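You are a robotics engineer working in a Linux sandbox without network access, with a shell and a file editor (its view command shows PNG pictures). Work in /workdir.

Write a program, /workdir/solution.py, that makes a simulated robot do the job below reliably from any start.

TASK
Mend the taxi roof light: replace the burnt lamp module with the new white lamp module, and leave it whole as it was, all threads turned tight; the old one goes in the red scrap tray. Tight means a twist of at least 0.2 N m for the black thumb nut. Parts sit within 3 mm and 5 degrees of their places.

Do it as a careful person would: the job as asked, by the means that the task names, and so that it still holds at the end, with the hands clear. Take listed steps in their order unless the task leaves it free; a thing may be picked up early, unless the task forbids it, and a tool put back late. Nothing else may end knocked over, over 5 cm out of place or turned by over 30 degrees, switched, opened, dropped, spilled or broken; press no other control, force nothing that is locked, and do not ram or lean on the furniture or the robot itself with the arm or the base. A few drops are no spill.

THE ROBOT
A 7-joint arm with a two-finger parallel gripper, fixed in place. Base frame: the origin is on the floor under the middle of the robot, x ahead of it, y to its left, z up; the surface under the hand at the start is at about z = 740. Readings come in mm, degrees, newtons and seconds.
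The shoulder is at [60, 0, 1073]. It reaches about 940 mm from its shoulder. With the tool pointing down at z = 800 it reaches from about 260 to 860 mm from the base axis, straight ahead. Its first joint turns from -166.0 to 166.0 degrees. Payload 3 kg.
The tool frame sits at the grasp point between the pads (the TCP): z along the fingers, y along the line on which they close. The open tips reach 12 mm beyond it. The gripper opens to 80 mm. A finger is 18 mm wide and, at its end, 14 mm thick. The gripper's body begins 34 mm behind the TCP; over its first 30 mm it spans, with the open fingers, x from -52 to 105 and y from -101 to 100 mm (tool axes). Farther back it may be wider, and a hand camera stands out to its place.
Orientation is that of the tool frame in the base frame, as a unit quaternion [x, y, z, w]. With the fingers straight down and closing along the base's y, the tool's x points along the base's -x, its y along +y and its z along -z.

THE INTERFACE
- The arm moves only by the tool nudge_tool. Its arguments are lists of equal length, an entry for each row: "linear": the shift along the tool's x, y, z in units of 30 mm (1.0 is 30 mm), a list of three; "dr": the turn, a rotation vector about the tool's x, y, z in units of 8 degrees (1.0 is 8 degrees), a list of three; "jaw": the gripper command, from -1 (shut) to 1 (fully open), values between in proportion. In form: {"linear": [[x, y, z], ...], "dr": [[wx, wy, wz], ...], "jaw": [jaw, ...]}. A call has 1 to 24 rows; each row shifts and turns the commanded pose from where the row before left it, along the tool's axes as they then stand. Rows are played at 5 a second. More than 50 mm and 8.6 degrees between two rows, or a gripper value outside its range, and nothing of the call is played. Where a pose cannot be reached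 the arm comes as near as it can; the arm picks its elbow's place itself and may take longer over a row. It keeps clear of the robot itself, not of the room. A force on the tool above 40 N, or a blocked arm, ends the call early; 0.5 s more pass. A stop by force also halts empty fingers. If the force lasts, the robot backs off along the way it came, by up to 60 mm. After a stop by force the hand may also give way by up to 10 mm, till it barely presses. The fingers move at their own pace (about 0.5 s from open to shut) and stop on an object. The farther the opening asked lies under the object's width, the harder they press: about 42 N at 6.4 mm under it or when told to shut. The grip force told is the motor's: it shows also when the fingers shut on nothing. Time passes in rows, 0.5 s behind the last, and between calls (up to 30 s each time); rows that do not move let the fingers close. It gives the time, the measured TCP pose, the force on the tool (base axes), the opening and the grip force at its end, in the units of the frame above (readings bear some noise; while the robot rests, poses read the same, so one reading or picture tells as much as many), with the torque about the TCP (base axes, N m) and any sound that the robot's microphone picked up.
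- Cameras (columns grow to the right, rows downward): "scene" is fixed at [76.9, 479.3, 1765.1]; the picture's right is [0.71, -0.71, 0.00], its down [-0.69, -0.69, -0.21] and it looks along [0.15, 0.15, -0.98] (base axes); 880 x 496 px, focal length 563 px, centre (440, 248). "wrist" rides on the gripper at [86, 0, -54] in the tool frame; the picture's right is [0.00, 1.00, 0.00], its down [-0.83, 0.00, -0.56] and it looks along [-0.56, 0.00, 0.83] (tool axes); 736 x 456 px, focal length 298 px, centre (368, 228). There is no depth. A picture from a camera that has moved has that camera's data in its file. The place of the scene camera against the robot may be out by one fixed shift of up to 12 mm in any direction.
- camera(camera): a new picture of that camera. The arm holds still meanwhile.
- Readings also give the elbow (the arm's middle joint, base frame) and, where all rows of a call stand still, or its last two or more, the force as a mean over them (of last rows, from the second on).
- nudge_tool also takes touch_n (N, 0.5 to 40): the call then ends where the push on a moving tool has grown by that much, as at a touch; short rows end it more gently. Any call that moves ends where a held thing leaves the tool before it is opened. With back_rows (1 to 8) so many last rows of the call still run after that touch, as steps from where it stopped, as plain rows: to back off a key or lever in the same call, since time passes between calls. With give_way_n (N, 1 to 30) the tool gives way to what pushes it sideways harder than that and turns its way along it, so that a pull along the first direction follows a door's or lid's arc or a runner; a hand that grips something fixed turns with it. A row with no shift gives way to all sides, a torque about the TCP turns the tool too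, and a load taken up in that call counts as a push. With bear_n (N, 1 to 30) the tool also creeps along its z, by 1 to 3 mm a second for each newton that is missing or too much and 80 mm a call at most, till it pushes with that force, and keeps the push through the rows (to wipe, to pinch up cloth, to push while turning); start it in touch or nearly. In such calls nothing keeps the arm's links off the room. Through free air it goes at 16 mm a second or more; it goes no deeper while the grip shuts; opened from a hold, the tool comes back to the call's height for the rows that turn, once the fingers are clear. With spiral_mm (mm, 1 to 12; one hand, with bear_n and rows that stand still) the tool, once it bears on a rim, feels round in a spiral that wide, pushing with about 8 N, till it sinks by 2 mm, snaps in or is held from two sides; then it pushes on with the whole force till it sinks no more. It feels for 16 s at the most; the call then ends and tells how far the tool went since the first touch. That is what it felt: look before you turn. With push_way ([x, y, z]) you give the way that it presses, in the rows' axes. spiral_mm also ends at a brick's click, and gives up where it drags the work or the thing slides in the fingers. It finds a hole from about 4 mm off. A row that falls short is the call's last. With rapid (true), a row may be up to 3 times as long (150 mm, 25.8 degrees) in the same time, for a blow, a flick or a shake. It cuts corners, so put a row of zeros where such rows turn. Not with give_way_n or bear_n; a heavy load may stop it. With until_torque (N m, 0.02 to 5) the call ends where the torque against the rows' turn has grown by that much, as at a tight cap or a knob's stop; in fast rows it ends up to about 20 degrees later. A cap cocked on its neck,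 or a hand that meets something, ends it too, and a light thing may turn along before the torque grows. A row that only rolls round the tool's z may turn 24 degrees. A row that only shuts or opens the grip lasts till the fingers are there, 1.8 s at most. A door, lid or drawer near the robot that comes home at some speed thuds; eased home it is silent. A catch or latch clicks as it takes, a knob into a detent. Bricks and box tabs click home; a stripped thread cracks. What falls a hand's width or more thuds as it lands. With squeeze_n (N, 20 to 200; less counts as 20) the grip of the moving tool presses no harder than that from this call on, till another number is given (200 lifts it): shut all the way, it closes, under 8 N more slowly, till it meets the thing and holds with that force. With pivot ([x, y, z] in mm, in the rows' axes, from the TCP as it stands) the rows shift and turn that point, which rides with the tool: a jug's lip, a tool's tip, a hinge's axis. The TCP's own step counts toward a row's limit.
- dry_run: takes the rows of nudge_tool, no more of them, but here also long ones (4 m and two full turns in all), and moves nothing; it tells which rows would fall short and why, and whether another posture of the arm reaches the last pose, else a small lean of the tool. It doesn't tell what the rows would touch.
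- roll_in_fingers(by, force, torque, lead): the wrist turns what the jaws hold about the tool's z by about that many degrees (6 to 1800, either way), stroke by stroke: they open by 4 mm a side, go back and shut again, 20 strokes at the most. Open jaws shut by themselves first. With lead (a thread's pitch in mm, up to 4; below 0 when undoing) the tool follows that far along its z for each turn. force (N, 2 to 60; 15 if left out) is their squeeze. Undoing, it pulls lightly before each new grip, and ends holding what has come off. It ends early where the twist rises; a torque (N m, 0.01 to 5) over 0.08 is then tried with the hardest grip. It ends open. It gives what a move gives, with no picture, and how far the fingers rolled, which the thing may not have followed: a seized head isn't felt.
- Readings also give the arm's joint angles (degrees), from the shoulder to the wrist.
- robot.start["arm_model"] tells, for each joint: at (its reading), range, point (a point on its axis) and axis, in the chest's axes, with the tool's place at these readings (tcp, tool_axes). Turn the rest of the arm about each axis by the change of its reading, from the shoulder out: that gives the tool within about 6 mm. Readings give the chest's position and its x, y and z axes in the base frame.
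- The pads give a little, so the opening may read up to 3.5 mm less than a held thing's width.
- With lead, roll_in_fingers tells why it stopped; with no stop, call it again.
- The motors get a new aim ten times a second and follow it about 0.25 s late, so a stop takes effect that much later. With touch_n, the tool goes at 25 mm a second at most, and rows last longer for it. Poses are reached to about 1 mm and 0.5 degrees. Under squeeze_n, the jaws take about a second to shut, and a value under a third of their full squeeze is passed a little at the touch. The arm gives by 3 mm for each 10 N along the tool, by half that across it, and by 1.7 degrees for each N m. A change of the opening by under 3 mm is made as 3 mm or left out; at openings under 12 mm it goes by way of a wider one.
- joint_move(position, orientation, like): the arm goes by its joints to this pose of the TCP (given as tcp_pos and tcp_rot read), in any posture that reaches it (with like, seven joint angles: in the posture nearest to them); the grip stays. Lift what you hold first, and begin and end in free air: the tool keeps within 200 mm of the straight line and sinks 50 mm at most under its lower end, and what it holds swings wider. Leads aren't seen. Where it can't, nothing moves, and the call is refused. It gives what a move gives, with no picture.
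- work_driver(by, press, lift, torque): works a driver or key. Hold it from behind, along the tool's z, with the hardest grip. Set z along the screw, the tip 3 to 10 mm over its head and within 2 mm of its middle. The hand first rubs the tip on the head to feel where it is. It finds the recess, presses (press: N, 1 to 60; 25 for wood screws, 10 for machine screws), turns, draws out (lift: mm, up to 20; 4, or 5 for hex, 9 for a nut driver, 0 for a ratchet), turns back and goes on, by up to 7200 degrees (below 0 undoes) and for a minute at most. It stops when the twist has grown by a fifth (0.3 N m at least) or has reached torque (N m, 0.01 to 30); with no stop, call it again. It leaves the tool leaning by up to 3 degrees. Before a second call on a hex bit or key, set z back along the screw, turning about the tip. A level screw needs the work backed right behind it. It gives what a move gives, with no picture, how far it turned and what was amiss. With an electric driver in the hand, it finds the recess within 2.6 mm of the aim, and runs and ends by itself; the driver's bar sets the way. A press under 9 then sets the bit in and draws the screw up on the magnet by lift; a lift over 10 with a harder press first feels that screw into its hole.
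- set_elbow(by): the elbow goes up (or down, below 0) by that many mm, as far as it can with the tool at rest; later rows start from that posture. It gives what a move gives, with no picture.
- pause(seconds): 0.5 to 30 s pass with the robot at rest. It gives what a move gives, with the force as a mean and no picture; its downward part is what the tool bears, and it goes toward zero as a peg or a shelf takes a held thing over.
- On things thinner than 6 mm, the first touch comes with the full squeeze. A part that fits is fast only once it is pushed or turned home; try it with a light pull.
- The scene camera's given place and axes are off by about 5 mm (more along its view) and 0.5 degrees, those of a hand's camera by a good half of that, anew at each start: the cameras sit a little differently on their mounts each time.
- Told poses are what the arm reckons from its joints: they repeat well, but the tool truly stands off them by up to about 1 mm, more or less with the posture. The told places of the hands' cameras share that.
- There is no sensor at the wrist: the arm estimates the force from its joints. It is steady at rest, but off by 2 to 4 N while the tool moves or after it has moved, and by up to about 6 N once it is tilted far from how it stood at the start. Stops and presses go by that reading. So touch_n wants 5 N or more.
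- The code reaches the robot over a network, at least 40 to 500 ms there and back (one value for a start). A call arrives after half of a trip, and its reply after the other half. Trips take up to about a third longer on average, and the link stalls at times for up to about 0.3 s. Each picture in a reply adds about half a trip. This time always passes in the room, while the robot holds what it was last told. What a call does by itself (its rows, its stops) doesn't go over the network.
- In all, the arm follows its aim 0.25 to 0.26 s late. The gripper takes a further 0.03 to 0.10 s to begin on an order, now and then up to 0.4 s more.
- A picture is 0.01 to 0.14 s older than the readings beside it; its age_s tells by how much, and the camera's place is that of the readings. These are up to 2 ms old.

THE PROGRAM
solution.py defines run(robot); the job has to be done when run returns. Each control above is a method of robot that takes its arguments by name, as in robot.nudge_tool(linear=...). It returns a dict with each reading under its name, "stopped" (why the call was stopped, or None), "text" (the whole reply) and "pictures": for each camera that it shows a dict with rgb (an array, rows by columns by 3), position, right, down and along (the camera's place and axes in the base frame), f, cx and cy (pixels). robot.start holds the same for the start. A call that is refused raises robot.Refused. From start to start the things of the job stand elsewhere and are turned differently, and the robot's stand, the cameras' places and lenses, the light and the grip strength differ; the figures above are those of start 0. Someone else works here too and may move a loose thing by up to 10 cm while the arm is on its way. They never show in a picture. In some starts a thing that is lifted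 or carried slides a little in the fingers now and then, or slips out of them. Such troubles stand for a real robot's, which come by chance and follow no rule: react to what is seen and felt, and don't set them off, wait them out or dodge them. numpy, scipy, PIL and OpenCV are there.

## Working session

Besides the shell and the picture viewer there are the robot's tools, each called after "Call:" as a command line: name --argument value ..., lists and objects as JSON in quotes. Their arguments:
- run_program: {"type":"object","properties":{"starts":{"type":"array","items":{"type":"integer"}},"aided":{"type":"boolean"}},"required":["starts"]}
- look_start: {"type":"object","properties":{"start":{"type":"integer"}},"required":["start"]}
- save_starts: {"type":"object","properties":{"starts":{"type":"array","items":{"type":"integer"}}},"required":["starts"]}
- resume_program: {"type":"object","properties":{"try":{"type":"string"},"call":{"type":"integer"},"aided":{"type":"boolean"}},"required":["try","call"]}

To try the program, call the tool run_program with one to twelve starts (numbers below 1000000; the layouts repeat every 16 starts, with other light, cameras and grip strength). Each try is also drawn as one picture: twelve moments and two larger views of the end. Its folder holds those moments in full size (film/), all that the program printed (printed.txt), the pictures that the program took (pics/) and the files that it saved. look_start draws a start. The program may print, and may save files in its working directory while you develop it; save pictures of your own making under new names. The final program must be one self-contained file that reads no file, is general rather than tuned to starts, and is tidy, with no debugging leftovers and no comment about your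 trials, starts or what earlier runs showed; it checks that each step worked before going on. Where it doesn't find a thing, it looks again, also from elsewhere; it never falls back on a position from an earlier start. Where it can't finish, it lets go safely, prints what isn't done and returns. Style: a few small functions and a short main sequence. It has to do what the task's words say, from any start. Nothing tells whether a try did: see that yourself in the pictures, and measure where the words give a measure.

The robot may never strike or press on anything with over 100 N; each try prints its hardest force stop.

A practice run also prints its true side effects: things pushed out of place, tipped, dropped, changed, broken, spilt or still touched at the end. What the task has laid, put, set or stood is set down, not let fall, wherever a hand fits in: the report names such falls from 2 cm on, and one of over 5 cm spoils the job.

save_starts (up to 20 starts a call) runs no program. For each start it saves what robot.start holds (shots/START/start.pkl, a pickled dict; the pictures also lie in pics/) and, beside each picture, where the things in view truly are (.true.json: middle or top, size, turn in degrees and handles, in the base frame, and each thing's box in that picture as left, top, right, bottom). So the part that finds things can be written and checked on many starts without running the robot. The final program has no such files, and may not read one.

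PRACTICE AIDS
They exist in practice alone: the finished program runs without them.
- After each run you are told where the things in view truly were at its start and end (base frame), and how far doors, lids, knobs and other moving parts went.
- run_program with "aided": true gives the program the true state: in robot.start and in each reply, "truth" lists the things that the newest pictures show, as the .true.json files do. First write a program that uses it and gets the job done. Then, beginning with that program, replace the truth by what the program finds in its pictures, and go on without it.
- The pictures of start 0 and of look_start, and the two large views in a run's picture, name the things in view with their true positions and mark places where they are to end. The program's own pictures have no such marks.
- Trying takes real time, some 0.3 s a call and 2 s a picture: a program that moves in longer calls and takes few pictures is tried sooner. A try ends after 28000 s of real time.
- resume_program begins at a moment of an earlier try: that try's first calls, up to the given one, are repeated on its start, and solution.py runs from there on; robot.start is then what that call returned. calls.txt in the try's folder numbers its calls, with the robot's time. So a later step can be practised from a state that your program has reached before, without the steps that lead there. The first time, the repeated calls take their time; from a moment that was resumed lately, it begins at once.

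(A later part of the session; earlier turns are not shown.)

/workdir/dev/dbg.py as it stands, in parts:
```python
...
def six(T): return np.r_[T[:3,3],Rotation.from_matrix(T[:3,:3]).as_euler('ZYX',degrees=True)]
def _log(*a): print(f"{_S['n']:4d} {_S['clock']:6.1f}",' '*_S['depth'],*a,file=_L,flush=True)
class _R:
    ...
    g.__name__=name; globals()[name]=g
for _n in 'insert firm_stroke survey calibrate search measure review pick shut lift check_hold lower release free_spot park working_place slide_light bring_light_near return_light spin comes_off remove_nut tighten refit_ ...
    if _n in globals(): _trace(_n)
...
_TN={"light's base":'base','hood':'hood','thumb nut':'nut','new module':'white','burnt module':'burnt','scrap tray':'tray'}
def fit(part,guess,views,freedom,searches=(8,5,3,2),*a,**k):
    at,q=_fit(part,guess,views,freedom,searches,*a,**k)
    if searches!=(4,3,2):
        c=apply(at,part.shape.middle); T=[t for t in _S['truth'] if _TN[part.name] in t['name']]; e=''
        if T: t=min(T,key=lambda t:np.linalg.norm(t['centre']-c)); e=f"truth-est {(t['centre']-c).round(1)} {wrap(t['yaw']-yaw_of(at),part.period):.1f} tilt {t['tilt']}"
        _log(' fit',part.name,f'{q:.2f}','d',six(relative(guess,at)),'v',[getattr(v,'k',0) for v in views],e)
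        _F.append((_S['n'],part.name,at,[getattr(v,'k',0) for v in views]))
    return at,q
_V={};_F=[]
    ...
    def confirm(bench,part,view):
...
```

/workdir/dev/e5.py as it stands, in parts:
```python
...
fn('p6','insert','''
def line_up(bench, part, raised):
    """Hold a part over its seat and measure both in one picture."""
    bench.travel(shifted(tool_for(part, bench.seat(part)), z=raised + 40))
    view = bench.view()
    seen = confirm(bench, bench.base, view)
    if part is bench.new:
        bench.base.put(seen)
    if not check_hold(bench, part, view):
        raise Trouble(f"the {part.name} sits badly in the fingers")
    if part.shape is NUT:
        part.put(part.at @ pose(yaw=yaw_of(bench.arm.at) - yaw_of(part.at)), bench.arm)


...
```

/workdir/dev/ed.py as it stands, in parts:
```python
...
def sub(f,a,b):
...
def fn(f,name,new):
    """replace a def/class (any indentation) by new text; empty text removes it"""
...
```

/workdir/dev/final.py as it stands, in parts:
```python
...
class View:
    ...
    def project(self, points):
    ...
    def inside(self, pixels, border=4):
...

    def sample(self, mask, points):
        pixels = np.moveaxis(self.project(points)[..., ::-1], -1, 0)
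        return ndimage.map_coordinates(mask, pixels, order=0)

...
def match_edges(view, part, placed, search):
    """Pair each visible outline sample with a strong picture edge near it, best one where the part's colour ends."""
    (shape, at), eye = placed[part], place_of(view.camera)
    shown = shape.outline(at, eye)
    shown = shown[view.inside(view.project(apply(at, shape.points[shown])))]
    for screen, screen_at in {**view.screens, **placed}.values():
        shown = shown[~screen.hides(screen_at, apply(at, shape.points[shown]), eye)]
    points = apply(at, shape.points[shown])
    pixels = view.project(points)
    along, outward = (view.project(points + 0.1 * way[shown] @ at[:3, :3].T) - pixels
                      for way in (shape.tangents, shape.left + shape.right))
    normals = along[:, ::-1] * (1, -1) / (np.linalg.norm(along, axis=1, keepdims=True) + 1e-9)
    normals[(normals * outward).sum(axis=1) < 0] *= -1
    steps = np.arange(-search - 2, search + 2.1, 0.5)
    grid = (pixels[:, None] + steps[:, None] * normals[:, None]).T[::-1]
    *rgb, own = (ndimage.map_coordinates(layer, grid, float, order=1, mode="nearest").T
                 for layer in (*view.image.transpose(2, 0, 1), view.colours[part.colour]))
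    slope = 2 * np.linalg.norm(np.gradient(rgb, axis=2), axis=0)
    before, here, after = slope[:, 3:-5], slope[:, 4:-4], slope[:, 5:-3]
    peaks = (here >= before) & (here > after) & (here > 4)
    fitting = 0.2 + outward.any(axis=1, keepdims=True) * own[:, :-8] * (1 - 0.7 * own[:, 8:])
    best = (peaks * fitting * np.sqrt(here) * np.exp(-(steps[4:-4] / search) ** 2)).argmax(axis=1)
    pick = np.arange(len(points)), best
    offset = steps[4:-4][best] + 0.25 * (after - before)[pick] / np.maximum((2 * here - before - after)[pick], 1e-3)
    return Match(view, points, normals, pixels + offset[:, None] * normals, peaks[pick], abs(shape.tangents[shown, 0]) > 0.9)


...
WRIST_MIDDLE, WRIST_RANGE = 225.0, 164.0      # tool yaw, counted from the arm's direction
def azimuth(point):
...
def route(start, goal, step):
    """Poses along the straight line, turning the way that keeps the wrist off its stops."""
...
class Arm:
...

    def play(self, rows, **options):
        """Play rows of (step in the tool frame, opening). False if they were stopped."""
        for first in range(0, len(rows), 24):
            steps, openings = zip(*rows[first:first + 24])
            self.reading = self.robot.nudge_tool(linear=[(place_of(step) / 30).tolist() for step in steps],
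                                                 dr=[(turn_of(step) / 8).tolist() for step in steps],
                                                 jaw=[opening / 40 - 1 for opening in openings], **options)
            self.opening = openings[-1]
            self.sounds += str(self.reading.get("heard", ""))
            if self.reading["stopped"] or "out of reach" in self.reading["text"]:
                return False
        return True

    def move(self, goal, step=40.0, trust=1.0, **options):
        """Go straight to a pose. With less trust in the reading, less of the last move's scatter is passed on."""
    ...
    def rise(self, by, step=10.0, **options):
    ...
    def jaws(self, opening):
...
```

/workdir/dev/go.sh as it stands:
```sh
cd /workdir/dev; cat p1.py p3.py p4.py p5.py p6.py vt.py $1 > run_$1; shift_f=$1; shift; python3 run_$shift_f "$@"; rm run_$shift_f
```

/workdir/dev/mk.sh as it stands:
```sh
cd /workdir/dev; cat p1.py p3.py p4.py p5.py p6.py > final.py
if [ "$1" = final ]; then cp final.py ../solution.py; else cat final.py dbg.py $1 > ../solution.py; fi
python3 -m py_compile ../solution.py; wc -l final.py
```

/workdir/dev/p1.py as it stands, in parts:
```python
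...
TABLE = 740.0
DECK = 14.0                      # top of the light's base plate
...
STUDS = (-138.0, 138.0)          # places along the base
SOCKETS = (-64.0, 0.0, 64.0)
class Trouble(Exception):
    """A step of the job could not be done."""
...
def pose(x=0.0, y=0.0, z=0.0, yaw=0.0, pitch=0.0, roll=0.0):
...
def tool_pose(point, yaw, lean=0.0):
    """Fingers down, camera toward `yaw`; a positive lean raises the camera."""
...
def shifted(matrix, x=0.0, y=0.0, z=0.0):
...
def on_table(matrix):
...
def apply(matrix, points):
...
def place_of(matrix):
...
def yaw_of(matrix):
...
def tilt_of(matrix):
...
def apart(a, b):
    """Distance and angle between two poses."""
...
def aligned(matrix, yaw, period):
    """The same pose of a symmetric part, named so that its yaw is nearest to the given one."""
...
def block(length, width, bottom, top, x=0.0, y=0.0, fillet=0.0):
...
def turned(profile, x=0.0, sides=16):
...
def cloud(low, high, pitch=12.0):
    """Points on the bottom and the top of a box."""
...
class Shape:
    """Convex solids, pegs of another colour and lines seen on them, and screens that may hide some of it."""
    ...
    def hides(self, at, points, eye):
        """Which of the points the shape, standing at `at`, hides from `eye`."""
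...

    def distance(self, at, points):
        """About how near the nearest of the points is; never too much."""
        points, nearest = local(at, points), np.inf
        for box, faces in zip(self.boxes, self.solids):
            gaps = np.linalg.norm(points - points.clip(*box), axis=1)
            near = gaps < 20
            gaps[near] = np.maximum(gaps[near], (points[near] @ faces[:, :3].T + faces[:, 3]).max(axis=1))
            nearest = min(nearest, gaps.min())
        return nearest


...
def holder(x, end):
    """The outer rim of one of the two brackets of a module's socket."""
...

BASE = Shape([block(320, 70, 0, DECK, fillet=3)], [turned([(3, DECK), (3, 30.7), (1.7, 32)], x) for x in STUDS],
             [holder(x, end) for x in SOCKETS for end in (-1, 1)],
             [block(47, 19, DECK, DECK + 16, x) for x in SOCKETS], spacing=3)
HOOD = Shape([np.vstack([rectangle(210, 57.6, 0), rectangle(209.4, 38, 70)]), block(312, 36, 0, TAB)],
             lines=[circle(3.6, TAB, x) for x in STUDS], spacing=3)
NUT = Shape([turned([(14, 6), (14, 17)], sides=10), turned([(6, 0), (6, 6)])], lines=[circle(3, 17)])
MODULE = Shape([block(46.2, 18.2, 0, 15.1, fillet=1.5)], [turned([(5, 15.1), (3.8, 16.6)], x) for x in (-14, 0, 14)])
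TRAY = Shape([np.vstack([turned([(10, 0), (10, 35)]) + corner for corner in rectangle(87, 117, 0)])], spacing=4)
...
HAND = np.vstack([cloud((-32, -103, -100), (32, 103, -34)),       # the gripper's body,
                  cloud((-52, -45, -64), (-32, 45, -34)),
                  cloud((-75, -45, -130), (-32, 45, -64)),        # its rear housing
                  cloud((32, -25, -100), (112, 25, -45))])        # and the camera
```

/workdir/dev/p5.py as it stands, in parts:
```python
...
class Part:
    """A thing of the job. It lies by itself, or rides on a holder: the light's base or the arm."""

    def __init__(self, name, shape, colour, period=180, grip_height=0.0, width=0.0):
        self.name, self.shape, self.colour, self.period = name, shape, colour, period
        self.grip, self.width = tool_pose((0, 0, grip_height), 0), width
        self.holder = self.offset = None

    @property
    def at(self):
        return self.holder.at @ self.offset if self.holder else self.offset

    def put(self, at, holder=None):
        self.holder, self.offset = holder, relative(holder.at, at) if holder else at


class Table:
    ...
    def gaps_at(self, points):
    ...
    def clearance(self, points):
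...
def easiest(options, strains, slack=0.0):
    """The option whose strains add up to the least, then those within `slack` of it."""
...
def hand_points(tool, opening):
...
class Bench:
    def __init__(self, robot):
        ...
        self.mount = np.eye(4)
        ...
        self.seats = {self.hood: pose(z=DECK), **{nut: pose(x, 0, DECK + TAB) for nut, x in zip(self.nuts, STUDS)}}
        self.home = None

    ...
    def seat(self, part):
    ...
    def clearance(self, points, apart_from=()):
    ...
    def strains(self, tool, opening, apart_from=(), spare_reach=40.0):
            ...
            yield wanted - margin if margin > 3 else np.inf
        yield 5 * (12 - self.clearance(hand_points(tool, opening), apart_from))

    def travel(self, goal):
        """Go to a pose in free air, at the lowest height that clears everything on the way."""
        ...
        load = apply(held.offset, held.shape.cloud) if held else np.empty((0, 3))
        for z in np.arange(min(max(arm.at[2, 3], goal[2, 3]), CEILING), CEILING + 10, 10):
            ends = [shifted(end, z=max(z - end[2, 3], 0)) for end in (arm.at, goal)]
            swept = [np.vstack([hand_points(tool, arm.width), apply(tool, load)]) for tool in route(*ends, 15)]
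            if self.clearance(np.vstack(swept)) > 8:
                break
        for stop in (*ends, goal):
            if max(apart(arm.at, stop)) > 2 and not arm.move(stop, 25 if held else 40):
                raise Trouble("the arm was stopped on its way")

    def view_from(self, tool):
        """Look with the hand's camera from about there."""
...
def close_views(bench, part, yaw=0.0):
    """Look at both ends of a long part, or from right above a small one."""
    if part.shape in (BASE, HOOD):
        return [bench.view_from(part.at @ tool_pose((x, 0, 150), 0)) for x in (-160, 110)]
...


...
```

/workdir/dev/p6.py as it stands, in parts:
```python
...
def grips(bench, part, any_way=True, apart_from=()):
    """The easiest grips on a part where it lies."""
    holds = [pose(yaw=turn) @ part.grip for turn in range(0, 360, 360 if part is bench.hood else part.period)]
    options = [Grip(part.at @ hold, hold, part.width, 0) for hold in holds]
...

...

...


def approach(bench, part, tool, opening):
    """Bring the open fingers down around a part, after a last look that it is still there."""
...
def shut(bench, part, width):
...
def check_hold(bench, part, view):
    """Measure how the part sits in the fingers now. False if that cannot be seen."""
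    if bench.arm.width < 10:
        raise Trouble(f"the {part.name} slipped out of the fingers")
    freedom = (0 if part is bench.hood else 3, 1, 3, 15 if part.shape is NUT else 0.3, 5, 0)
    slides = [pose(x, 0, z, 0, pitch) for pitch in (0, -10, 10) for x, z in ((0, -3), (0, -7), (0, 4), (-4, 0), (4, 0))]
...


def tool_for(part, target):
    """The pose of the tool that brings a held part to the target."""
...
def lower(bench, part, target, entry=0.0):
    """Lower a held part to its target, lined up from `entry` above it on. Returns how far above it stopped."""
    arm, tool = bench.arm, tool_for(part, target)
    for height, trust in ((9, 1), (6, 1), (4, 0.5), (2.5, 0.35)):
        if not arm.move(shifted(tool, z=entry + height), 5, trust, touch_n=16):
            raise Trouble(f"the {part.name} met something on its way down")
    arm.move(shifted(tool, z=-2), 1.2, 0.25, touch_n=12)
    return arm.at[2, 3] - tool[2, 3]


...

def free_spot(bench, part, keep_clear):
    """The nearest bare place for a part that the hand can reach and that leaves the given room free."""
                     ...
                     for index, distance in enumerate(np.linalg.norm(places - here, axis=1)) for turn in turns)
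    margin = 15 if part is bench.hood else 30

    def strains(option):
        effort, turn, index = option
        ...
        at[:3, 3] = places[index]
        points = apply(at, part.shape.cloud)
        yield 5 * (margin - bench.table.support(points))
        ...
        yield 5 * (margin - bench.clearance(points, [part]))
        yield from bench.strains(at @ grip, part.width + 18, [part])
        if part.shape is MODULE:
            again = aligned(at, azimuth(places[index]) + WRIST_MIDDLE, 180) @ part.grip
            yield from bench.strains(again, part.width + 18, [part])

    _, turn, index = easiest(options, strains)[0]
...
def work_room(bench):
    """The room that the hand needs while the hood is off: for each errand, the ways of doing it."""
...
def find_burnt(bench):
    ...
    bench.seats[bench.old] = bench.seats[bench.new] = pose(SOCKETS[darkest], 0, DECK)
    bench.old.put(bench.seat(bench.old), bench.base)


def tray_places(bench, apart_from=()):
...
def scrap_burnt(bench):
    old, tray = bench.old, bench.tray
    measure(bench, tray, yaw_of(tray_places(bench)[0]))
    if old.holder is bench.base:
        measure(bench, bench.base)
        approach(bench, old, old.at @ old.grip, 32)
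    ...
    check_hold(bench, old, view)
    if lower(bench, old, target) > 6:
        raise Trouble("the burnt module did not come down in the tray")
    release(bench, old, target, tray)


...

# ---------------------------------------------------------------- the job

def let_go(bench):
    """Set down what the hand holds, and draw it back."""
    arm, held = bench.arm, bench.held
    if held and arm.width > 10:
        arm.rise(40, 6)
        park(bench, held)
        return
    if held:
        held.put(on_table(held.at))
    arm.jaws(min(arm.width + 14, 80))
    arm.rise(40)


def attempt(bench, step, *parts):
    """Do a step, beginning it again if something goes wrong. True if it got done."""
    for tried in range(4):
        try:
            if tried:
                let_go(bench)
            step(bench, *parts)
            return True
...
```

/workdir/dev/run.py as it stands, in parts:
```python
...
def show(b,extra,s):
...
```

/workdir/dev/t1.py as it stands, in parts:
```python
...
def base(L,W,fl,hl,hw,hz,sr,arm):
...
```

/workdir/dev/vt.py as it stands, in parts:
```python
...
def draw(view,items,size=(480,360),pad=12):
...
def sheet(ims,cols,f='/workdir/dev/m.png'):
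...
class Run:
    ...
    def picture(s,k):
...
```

View /workdir/dev/m.png

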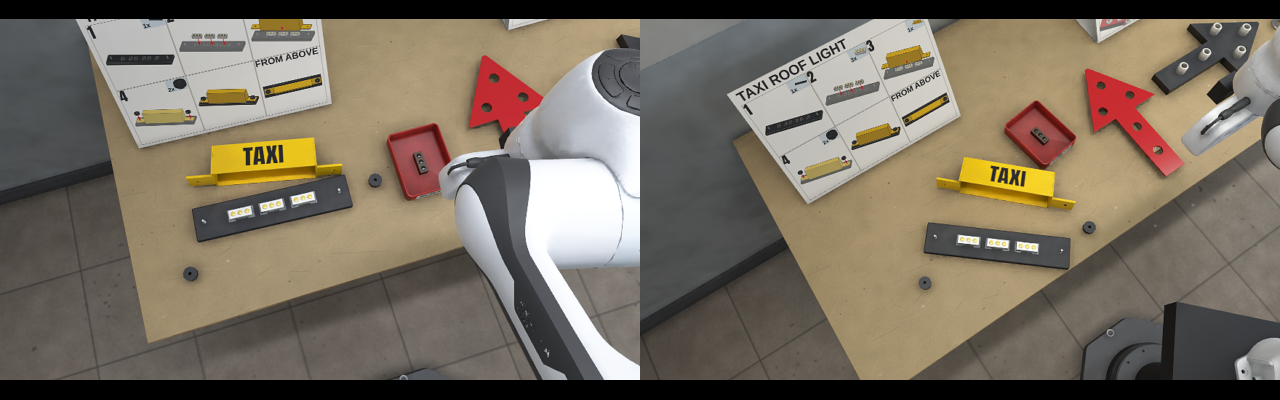

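```bash
cd /workdir/dev; cat > e6.py <<'EOF'
from ed import *
sub('p1','cloud((-52, -45, -64), (-32, 45, -34))','cloud((-52, -45, -64), (-32, 45, -44))')
sub('p1','(112, 25, -45))','(112, 25, -49))')
sub('p1','''    def distance(self, at, points):''','''    def resting(self, turn):
        """The turned shape, set on its lowest corner."""
        corner = self.corners[apply(turn, self.corners)[:, 2].argmin()]
        return shifted(turn, *(corner * (1, 1, 0) - apply(turn, corner)))

    def distance(self, at, points):''')
s=open('p1.py').read(); i=s.index('BASE = Shape('); j=s.index('HOOD = Shape(')
s=s[:i]+'''def base_shape(filled):
    """The light's base with modules in the given sockets."""
    return Shape([block(320, 70, 0, DECK, fillet=3)], [turned([(3, DECK), (3, 30.7), (1.7, 32)], x) for x in STUDS],
                 [holder(x, end) for x in SOCKETS for end in (-1, 1)],
                 [block(47, 19, DECK, DECK + 16, x) for x in filled], spacing=3)


BASE = base_shape(SOCKETS)
'''+s[j:]; open('p1.py','w').write(s)
sub('p3','''    def sample(self, mask, points):''','''    def sees(self, points, screens):
        seen = self.inside(self.project(points))
        for screen, at in screens.values():
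            seen[seen] = ~screen.hides(at, points[seen], place_of(self.camera))
        return seen

    def sample(self, mask, points):''')
sub('p3','''    (shape, at), eye = placed[part], place_of(view.camera)
    shown = shape.outline(at, eye)
    shown = shown[view.inside(view.project(apply(at, shape.points[shown])))]
    for screen, screen_at in {**view.screens, **placed}.values():
        shown = shown[~screen.hides(screen_at, apply(at, shape.points[shown]), eye)]
''','''    shape, at = placed[part]
    shown = shape.outline(at, place_of(view.camera))
    shown = shown[view.sees(apply(at, shape.points[shown]), {**view.screens, **placed})]
''')
sub('p4','''    def play(self''','''    @property
    def holding(self):
        return self.opening == 0 and self.width > 10

    def play(self''')
sub('p5','''        self.holder = self.offset = None
''','''        self.grip_period = 360 if shape is HOOD else period
        self.holder = self.offset = None
''')
sub('p5','self.home = None','self.home = self.fallen = None')
sub('p5','''        yield 5 * (12 - self.clearance(hand_points(tool, opening), apart_from))
''','''        points = hand_points(tool, opening)
        yield 20 * (TABLE + 5 - points[:len(HAND), 2].min())
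        yield 20 * (TABLE + 1.5 - points[:, 2].min())
        yield 5 * (12 - self.clearance(points, apart_from))
''')
sub('p5','''            if self.clearance(np.vstack(swept)) > 8:''','''            if self.clearance(np.vstack(swept)) > 9:''')
sub('p5','CEILING + 10, 10)','CEILING + 5, 5)')
sub('p5','''25 if held else 40):
                raise Trouble("the arm was stopped on its way")''','''14 if held else 40):
                self.check_grip()
                raise Trouble("the arm was stopped on its way")

    def check_grip(self):
        if self.held and not self.arm.holding:
            raise Trouble(f"the {self.held.name} slipped out of the fingers")''')
sub('p5','if part.shape in (BASE, HOOD):','if part in (bench.base, bench.hood):')
sub('p6','360 if part is bench.hood else part.period','part.grip_period')
fn('p6','lift','''
def lift(bench, part, by=25.0):
    """Raise a part that the jaws have just shut on. If it starts to slide out, put it straight back."""
    arm, width = bench.arm, bench.arm.width
    part.put(aligned(part.at, yaw_of(arm.at), part.grip_period), arm)
    lifted = arm.rise(by, 6)
    bench.check_grip()
    if not lifted or arm.width < width - 4:
        arm.rise(-by, 3, touch_n=12)
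        arm.jaws(min(width + 14, 80))
        raise Trouble(f"the {part.name} could not be lifted")
''')
sub('p6','''    if bench.arm.width < 10:
        raise Trouble(f"the {part.name} slipped out of the fingers")
''','''    bench.check_grip()
''')
sub('p6','''    for height, trust in ((9, 1), (6, 1), (4, 0.5), (2.5, 0.35)):
        if not arm.move(shifted(tool, z=entry + height), 5, trust, touch_n=16):
            raise Trouble(f"the {part.name} met something on its way down")
    arm.move(shifted(tool, z=-2), 1.2, 0.25, touch_n=12)
''','''    stages = (9, 1), (6, 1), (4, 0.5), (2.5, 0.35)
    if all(arm.move(shifted(tool, z=entry + height), 5, trust, touch_n=14) for height, trust in stages):
        arm.move(shifted(tool, z=-2), 1.2, 0.25, touch_n=12)
    bench.check_grip()
''')
sub('p6','''def line_up(bench, part, raised):
    """Hold a part over its seat and measure both in one picture."""
    bench.travel(shifted(tool_for(part, bench.seat(part)), z=raised + 40))
    view = bench.view()
    seen = confirm(bench, bench.base, view)
    if part is bench.new:
        bench.base.put(seen)
''','''def line_up(bench, part):
    """Hold a part over its seat and measure both in one picture, as far as they show."""
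    bench.travel(shifted(tool_for(part, bench.seat(part)), z=46 if part.shape is NUT else 30))
    view = bench.view()
    if part.shape is NUT:
        confirm(bench, bench.base, view)
    if part.shape is MODULE:
        bench.base.put(confirm(bench, bench.base, view))
''')
sub('p6','line_up(bench, part, raised)','line_up(bench, part)')
fn('p6','release','''
def drawn_back(tool):
    """Where a tool that leans sideways is clear of what it has let go."""
    return shifted(tool, *130 * tool[:2, 1] * -tool[2, 1])


def release(bench, part, at, holder=None):
    arm = bench.arm
    arm.jaws(min(arm.width + 14, 80))
    part.put(at, holder)
    if apart(arm.at, drawn_back(arm.at))[0] > 40:
        arm.move(drawn_back(arm.at), 3)
    arm.rise(40)
''')
sub('p6','def free_spot(bench, part, keep_clear):','def free_spot(bench, part, keep_clear, rest=pose()):')
sub('p6','''    margin = 15 if part is bench.hood else 30
''','''    margin = 15 if part is bench.hood else 30
    bulk = np.unique(np.vstack([part.shape.cloud, apply(rest, part.shape.cloud)]), axis=0)
''')
sub('p6','points = apply(at, part.shape.cloud)','points = apply(at, bulk)')
sub('p6','''        yield from bench.strains(at @ grip, part.width + 18, [part])
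        if part.shape is MODULE:
            again = aligned(at, azimuth(places[index]) + WRIST_MIDDLE, 180) @ part.grip
            yield from bench.strains(again, part.width + 18, [part])
''','''        tool = at @ rest @ grip
        yield from bench.strains(tool, part.width + 30, [part])
        for later in (drawn_back(tool), aligned(at, azimuth(places[index]) + WRIST_MIDDLE, part.grip_period) @ part.grip):
            if max(apart(tool, later)) > 10:
                yield from bench.strains(later, part.width + 18, [part])
''')
fn('p6','park','''
def set_down(bench, part, target, holder=None):
    short = lower(bench, part, target)
    release(bench, part, target, holder)
    if short > 6:
        bench.fallen = part
        raise Trouble(f"the {part.name} met something on its way down")


def park(bench, part, rest=pose()):
    """Set a held part down on the table, out of the way of the work; tilted as `rest` says."""
    keep_clear = [] if part.shape is MODULE or bench.new.holder is bench.base else work_room(bench)
    if keep_clear and part.shape is NUT:
        keep_clear.append([apply(free_spot(bench, bench.hood, keep_clear), HOOD.cloud * (1.1, 1.6, 1))])
    target = free_spot(bench, part, keep_clear, rest) @ rest
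    bench.travel(shifted(tool_for(part, target), z=20))
    if tilt_of(rest) < 1:
        check_hold(bench, part, bench.view())
    set_down(bench, part, target)
''')
sub('p6','''    if lower(bench, old, target) > 6:
        raise Trouble("the burnt module did not come down in the tray")
    release(bench, old, target, tray)
''','''    set_down(bench, old, target, tray)
''')
sub('p6','''    old, tray = bench.old, bench.tray
''','''    old, tray = bench.old, bench.tray
    if old.holder is tray:
        return
''')
sub('p6','''    bench.old.put(bench.seat(bench.old), bench.base)
''','''    bench.old.put(bench.seat(bench.old), bench.base)
    bench.base.shape = base_shape(np.delete(SOCKETS, darkest))
''')
sub('p6','''# ---------------------------------------------------------------- the job
''','''# ---------------------------------------------------------------- parts that have fallen

def likely_poses(bench, part, views):
    """Resting poses near the part's last place that lie on its colour and whose outlines lie near edges."""
    shape, steps = part.shape, np.arange(-240, 241, 4)
    places = place_of(on_table(part.at)) + list(itertools.product(steps, steps, (0, 16)))
    places = places[bench.table.gaps_at(places)[0] > 0]
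    cores = places + 0.8 * shape.middle
    coloured = [view.sample(ndimage.binary_closing(view.colours[part.colour], iterations=8), cores) for view in views]
    seen = [view.sees(cores, view.screens) for view in views]
    places = places[np.sum(seen * np.where(coloured, 1, -3), axis=0) > 0]
    nearness = [np.exp(-ndimage.distance_transform_edt(cv2.Canny(np.uint8(15 * np.sqrt(view.image)), 20, 40) == 0) / 4)
                for view in views]
    rolls, yaw_step = {HOOD: ((0, 25, 98), 4), NUT: ((0, 37, 90, 180), 30), MODULE: ((0, 90, 180), 15)}[shape]
    for roll in rolls:
        rated = []
        for yaw in range(0, 360 if roll % 180 else part.period, yaw_step):
            rest = shape.resting(pose(yaw=yaw, roll=roll))
            rest = shifted(rest, *-apply(rest, shape.middle)[:2])
            scores = np.zeros(len(places))
            for view, near in zip(views, nearness):
                outline = shape.points[shape.outline(shifted(rest, *place_of(part.at)), place_of(view.camera))]
                scores += view.sample(near, places[:, None] + apply(rest, outline[::len(outline) // 50 + 1])).mean(axis=1)
            rated += [(scores[k], shifted(rest, *places[k])) for k in np.argsort(-scores)[:4]]
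        yield from (at for _, at in sorted(rated, key=lambda pair: -pair[0])[:16])


def find_fallen(bench, part):
    """Find how a fallen part lies, from three sides: first from high up, then from near."""
    def merit(result):
        at, share = result
        sunk = TABLE - apply(at, part.shape.corners)[:, 2].min()
        return share - max(sunk - 2, 0) / 10 - tilt_of(at) / 1500

    yaw = yaw_of(part.at)
    bench.arm.jaws(80)
    for height in (240, 200 if part is bench.hood else 125):
        over = place_of(on_table(part.at)) + (0, 0, height)
        views = [bench.view_from(tool_pose(over, azimuth(over) + WRIST_MIDDLE + turn)) for turn in (-110, 0, 110)]
        for view in views:
            del view.screens[part], view.screens[bench.tray]
        fits = [fit(part, guess, views, (10, 10, 10, 20, 20, 20), (12, 8, 5, 3, 2)) for guess in likely_poses(bench, part, views)]
        at, share = max(fits, key=merit, default=(part.at, 0))
        if share > 0.5:
            part.put(aligned(at, yaw, 180) if part is bench.hood else at)
    if share < 0.65:
        raise Trouble(f"the fallen {part.name} is nowhere to be seen")


def fallen_grips(part):
    """Grips on a part however it lies, each with the tilt that is left when the hand has leant all it can."""
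    if part.shape is HOOD and tilt_of(part.at) < 50:
        yield part.grip, part.width, pose()
    elif part.shape is HOOD:
        for side, turn in itertools.product((-1, 1), (0, 180)):
            yield pose(0, 21 * side, 35, roll=-90 * side) @ tool_pose((0, 0, 0), turn), 69.5, pose(roll=50 * side)
    else:
        turns, height = (range(0, 360, 18), 11.5) if part.shape is NUT else (range(0, 360, 90), 8)
        for turn, lean, back in itertools.product(turns, range(-180, 180, 4), (7, 10)):
            hold, last = (tool_pose((0, 0, height), turn, angle) for angle in (lean, np.clip(lean, -26, 44)))
            width = 45.5 if part.shape is MODULE and turn % 180 else part.width
            yield hold @ pose(z=-back), width, last @ np.linalg.inv(hold)


def stand_up(bench, part):
    """Take a fallen part as it lies and set it down upright, or tilted so little that it rocks that way."""
    def strains(option):
        hold, width, left = option
        tool = part.at @ hold
        yield np.inf if tilt_of(tool) < 130 else tilt_of(left) + (360 - tilt_of(tool) - tilt_of(hold)) / 20
        yield np.linalg.norm(place_of(hold) - part.shape.middle) + 20 * abs(tool[2, 1])
        yield from bench.strains(tool, width + 12, [part], spare_reach=20)

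    hold, width, left = easiest(fallen_grips(part), strains)[0]
    approach(bench, part, part.at @ hold, min(width + 16, 80))
    shut(bench, part, width)
    lift(bench, part)
    park(bench, part, part.shape.resting(left))


def recover(bench):
    """Get a fallen part upright onto a free place; the burnt module may stay in the tray."""
    part = bench.fallen
    for handled in range(5):
        find_fallen(bench, part)
        if part is bench.old and TRAY.distance(bench.tray.at, apply(part.at, [part.shape.middle])) <= 0:
            part.put(part.at, bench.tray)
        elif not handled or max(apart(part.at, on_table(part.at))) > 6:
            stand_up(bench, part)
            continue
        bench.fallen = None
        return
    raise Trouble(f"the {part.name} could not be stood up")


# ---------------------------------------------------------------- the job
''')
fn('p6','let_go','''
def let_go(bench):
    """Set down what the hand holds, and draw it back."""
    arm, held = bench.arm, bench.held
    if held and arm.holding:
        arm.rise(25, 6)
        bench.check_grip()
        park(bench, held)
        return
    if held:
        held.put(on_table(held.at))
        bench.fallen = held
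    arm.jaws(min(arm.width + 14, 80))
    arm.rise(40)
''')
sub('p6','''    for tried in range(4):
        try:
            if tried:
                let_go(bench)
''','''    for tried in range(5):
        try:
            if tried:
                let_go(bench)
            if tried and bench.fallen:
                recover(bench)
''')
sub('dbg',"'insert firm_stroke","'recover find_fallen stand_up insert firm_stroke")
sub('dbg',"if searches!=(4,3,2):","if searches!=(4,3,2) and not freedom[5]:")
open('dbg.py','a').write('''
_ff=find_fallen
def find_fallen(bench,part):
    g=part.at
    try: _ff(bench,part)
    finally:
        c=apply(part.at,part.shape.middle); ks=list(_V)[-6:]; T=[t for k in ks for t in _V[k]['truth'] if _TN[part.name] in t['name']]
        t=min(T,key=lambda t:np.linalg.norm(t['centre']-c),default=None); _F.append((_S['n'],'fallen '+part.name,g,ks))
        _log(' FALLEN',part.name,c.round(),'tilt',round(tilt_of(part.at)),'truth',t and ((t['centre']-c).round(),t['tilt']))
''')
EOF
python3 e6.py; cat > x3.py <<'EOF'

# injected drops
_rng=np.random.default_rng(int(_tm.time()*1e6)%2**31); _D={'armed':False}; _lift=lift; _trav=Bench.travel
def lift(bench,part,*a):
    _lift(bench,part,*a); _D['armed']=not bench.fallen and _rng.random()<_D.get(id(part),0.8)
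def _travel(self,goal):
    arm=self.arm
    if not(_D['armed'] and self.held): return _trav(self,goal)
    _D['armed']=False; _D[id(self.held)]=0.35; r=route(arm.at,goal,5); g=r[int(np.clip(_rng.uniform(-.1,1.1),0,.999)*len(r))]
    for k in range(20):
        if self.clearance(np.vstack([apply(g@self.held.offset,self.held.shape.cloud),hand_points(g,40)]))<9: g=shifted(g,z=5)
    if self.held is not self.hood and _rng.random()<.5: g=shifted(g,z=25)@pose(pitch=_rng.uniform(-25,25),roll=_rng.uniform(-25,25))
    _trav(self,g); _log('DROP',self.held.name,six(arm.at)); arm.jaws(arm.width+6); arm.play([(np.eye(4),arm.opening)]*2); arm.jaws(0); self.check_grip(); _trav(self,goal)
Bench.travel=_travel
EOF
sh mk.sh x3.py; cat > a9.py <<'EOF'
ims=[]
for s in (47,48):
    R=Run(17,s); b=R.b; ks=[k for k in R.V if k>345 and R.V[k]['kind']=='wrist' and R.V[k]['tool'][2,3]>1000][:3]
    views=[R.view(k) for k in ks]; part=b.hood
    class T: gaps_at=lambda p:[np.ones(len(p))]
    b.table=T
    for v in views: del v.screens[part]
    t0=time.time(); G=list(likely_poses(b,part,views)); t1=time.time()
    fits=sorted((fit(part,g,views,(10,10,10,20,20,20),(12,8,5,3,2)) for g in G),key=lambda r:-r[1]); print(t1-t0,time.time()-t1,[round(q,2) for a,q in fits[::4]],six(fits[0][0]))
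    ims+=[draw(v,[(part,fits[0][0])],(400,260)) for v in views]
sheet(ims,3)
EOF
sh go.sh a9.py
```

```text
1313 final.py
5.776937007904053 6.641199111938477 [np.float64(0.83), np.float64(0.83), np.float64(0.58), np.float64(0.54), np.float64(0.46), np.float64(0.4), np.float64(0.36), np.float64(0.35), np.float64(0.32), np.float64(0.29), np.float64(0.28), np.float64(0.23)] [745.59 227.1  768.08  78.13  -0.29  97.81]
4.915120601654053 7.47967267036438 [np.float64(0.87), np.float64(0.87), np.float64(0.87), np.float64(0.53), np.float64(0.46), np.float64(0.36), np.float64(0.32), np.float64(0.3), np.float64(0.3), np.float64(0.29), np.float64(0.27), np.float64(0.27)] [317.36 619.13 768.69  91.24   0.03  97.95]
```

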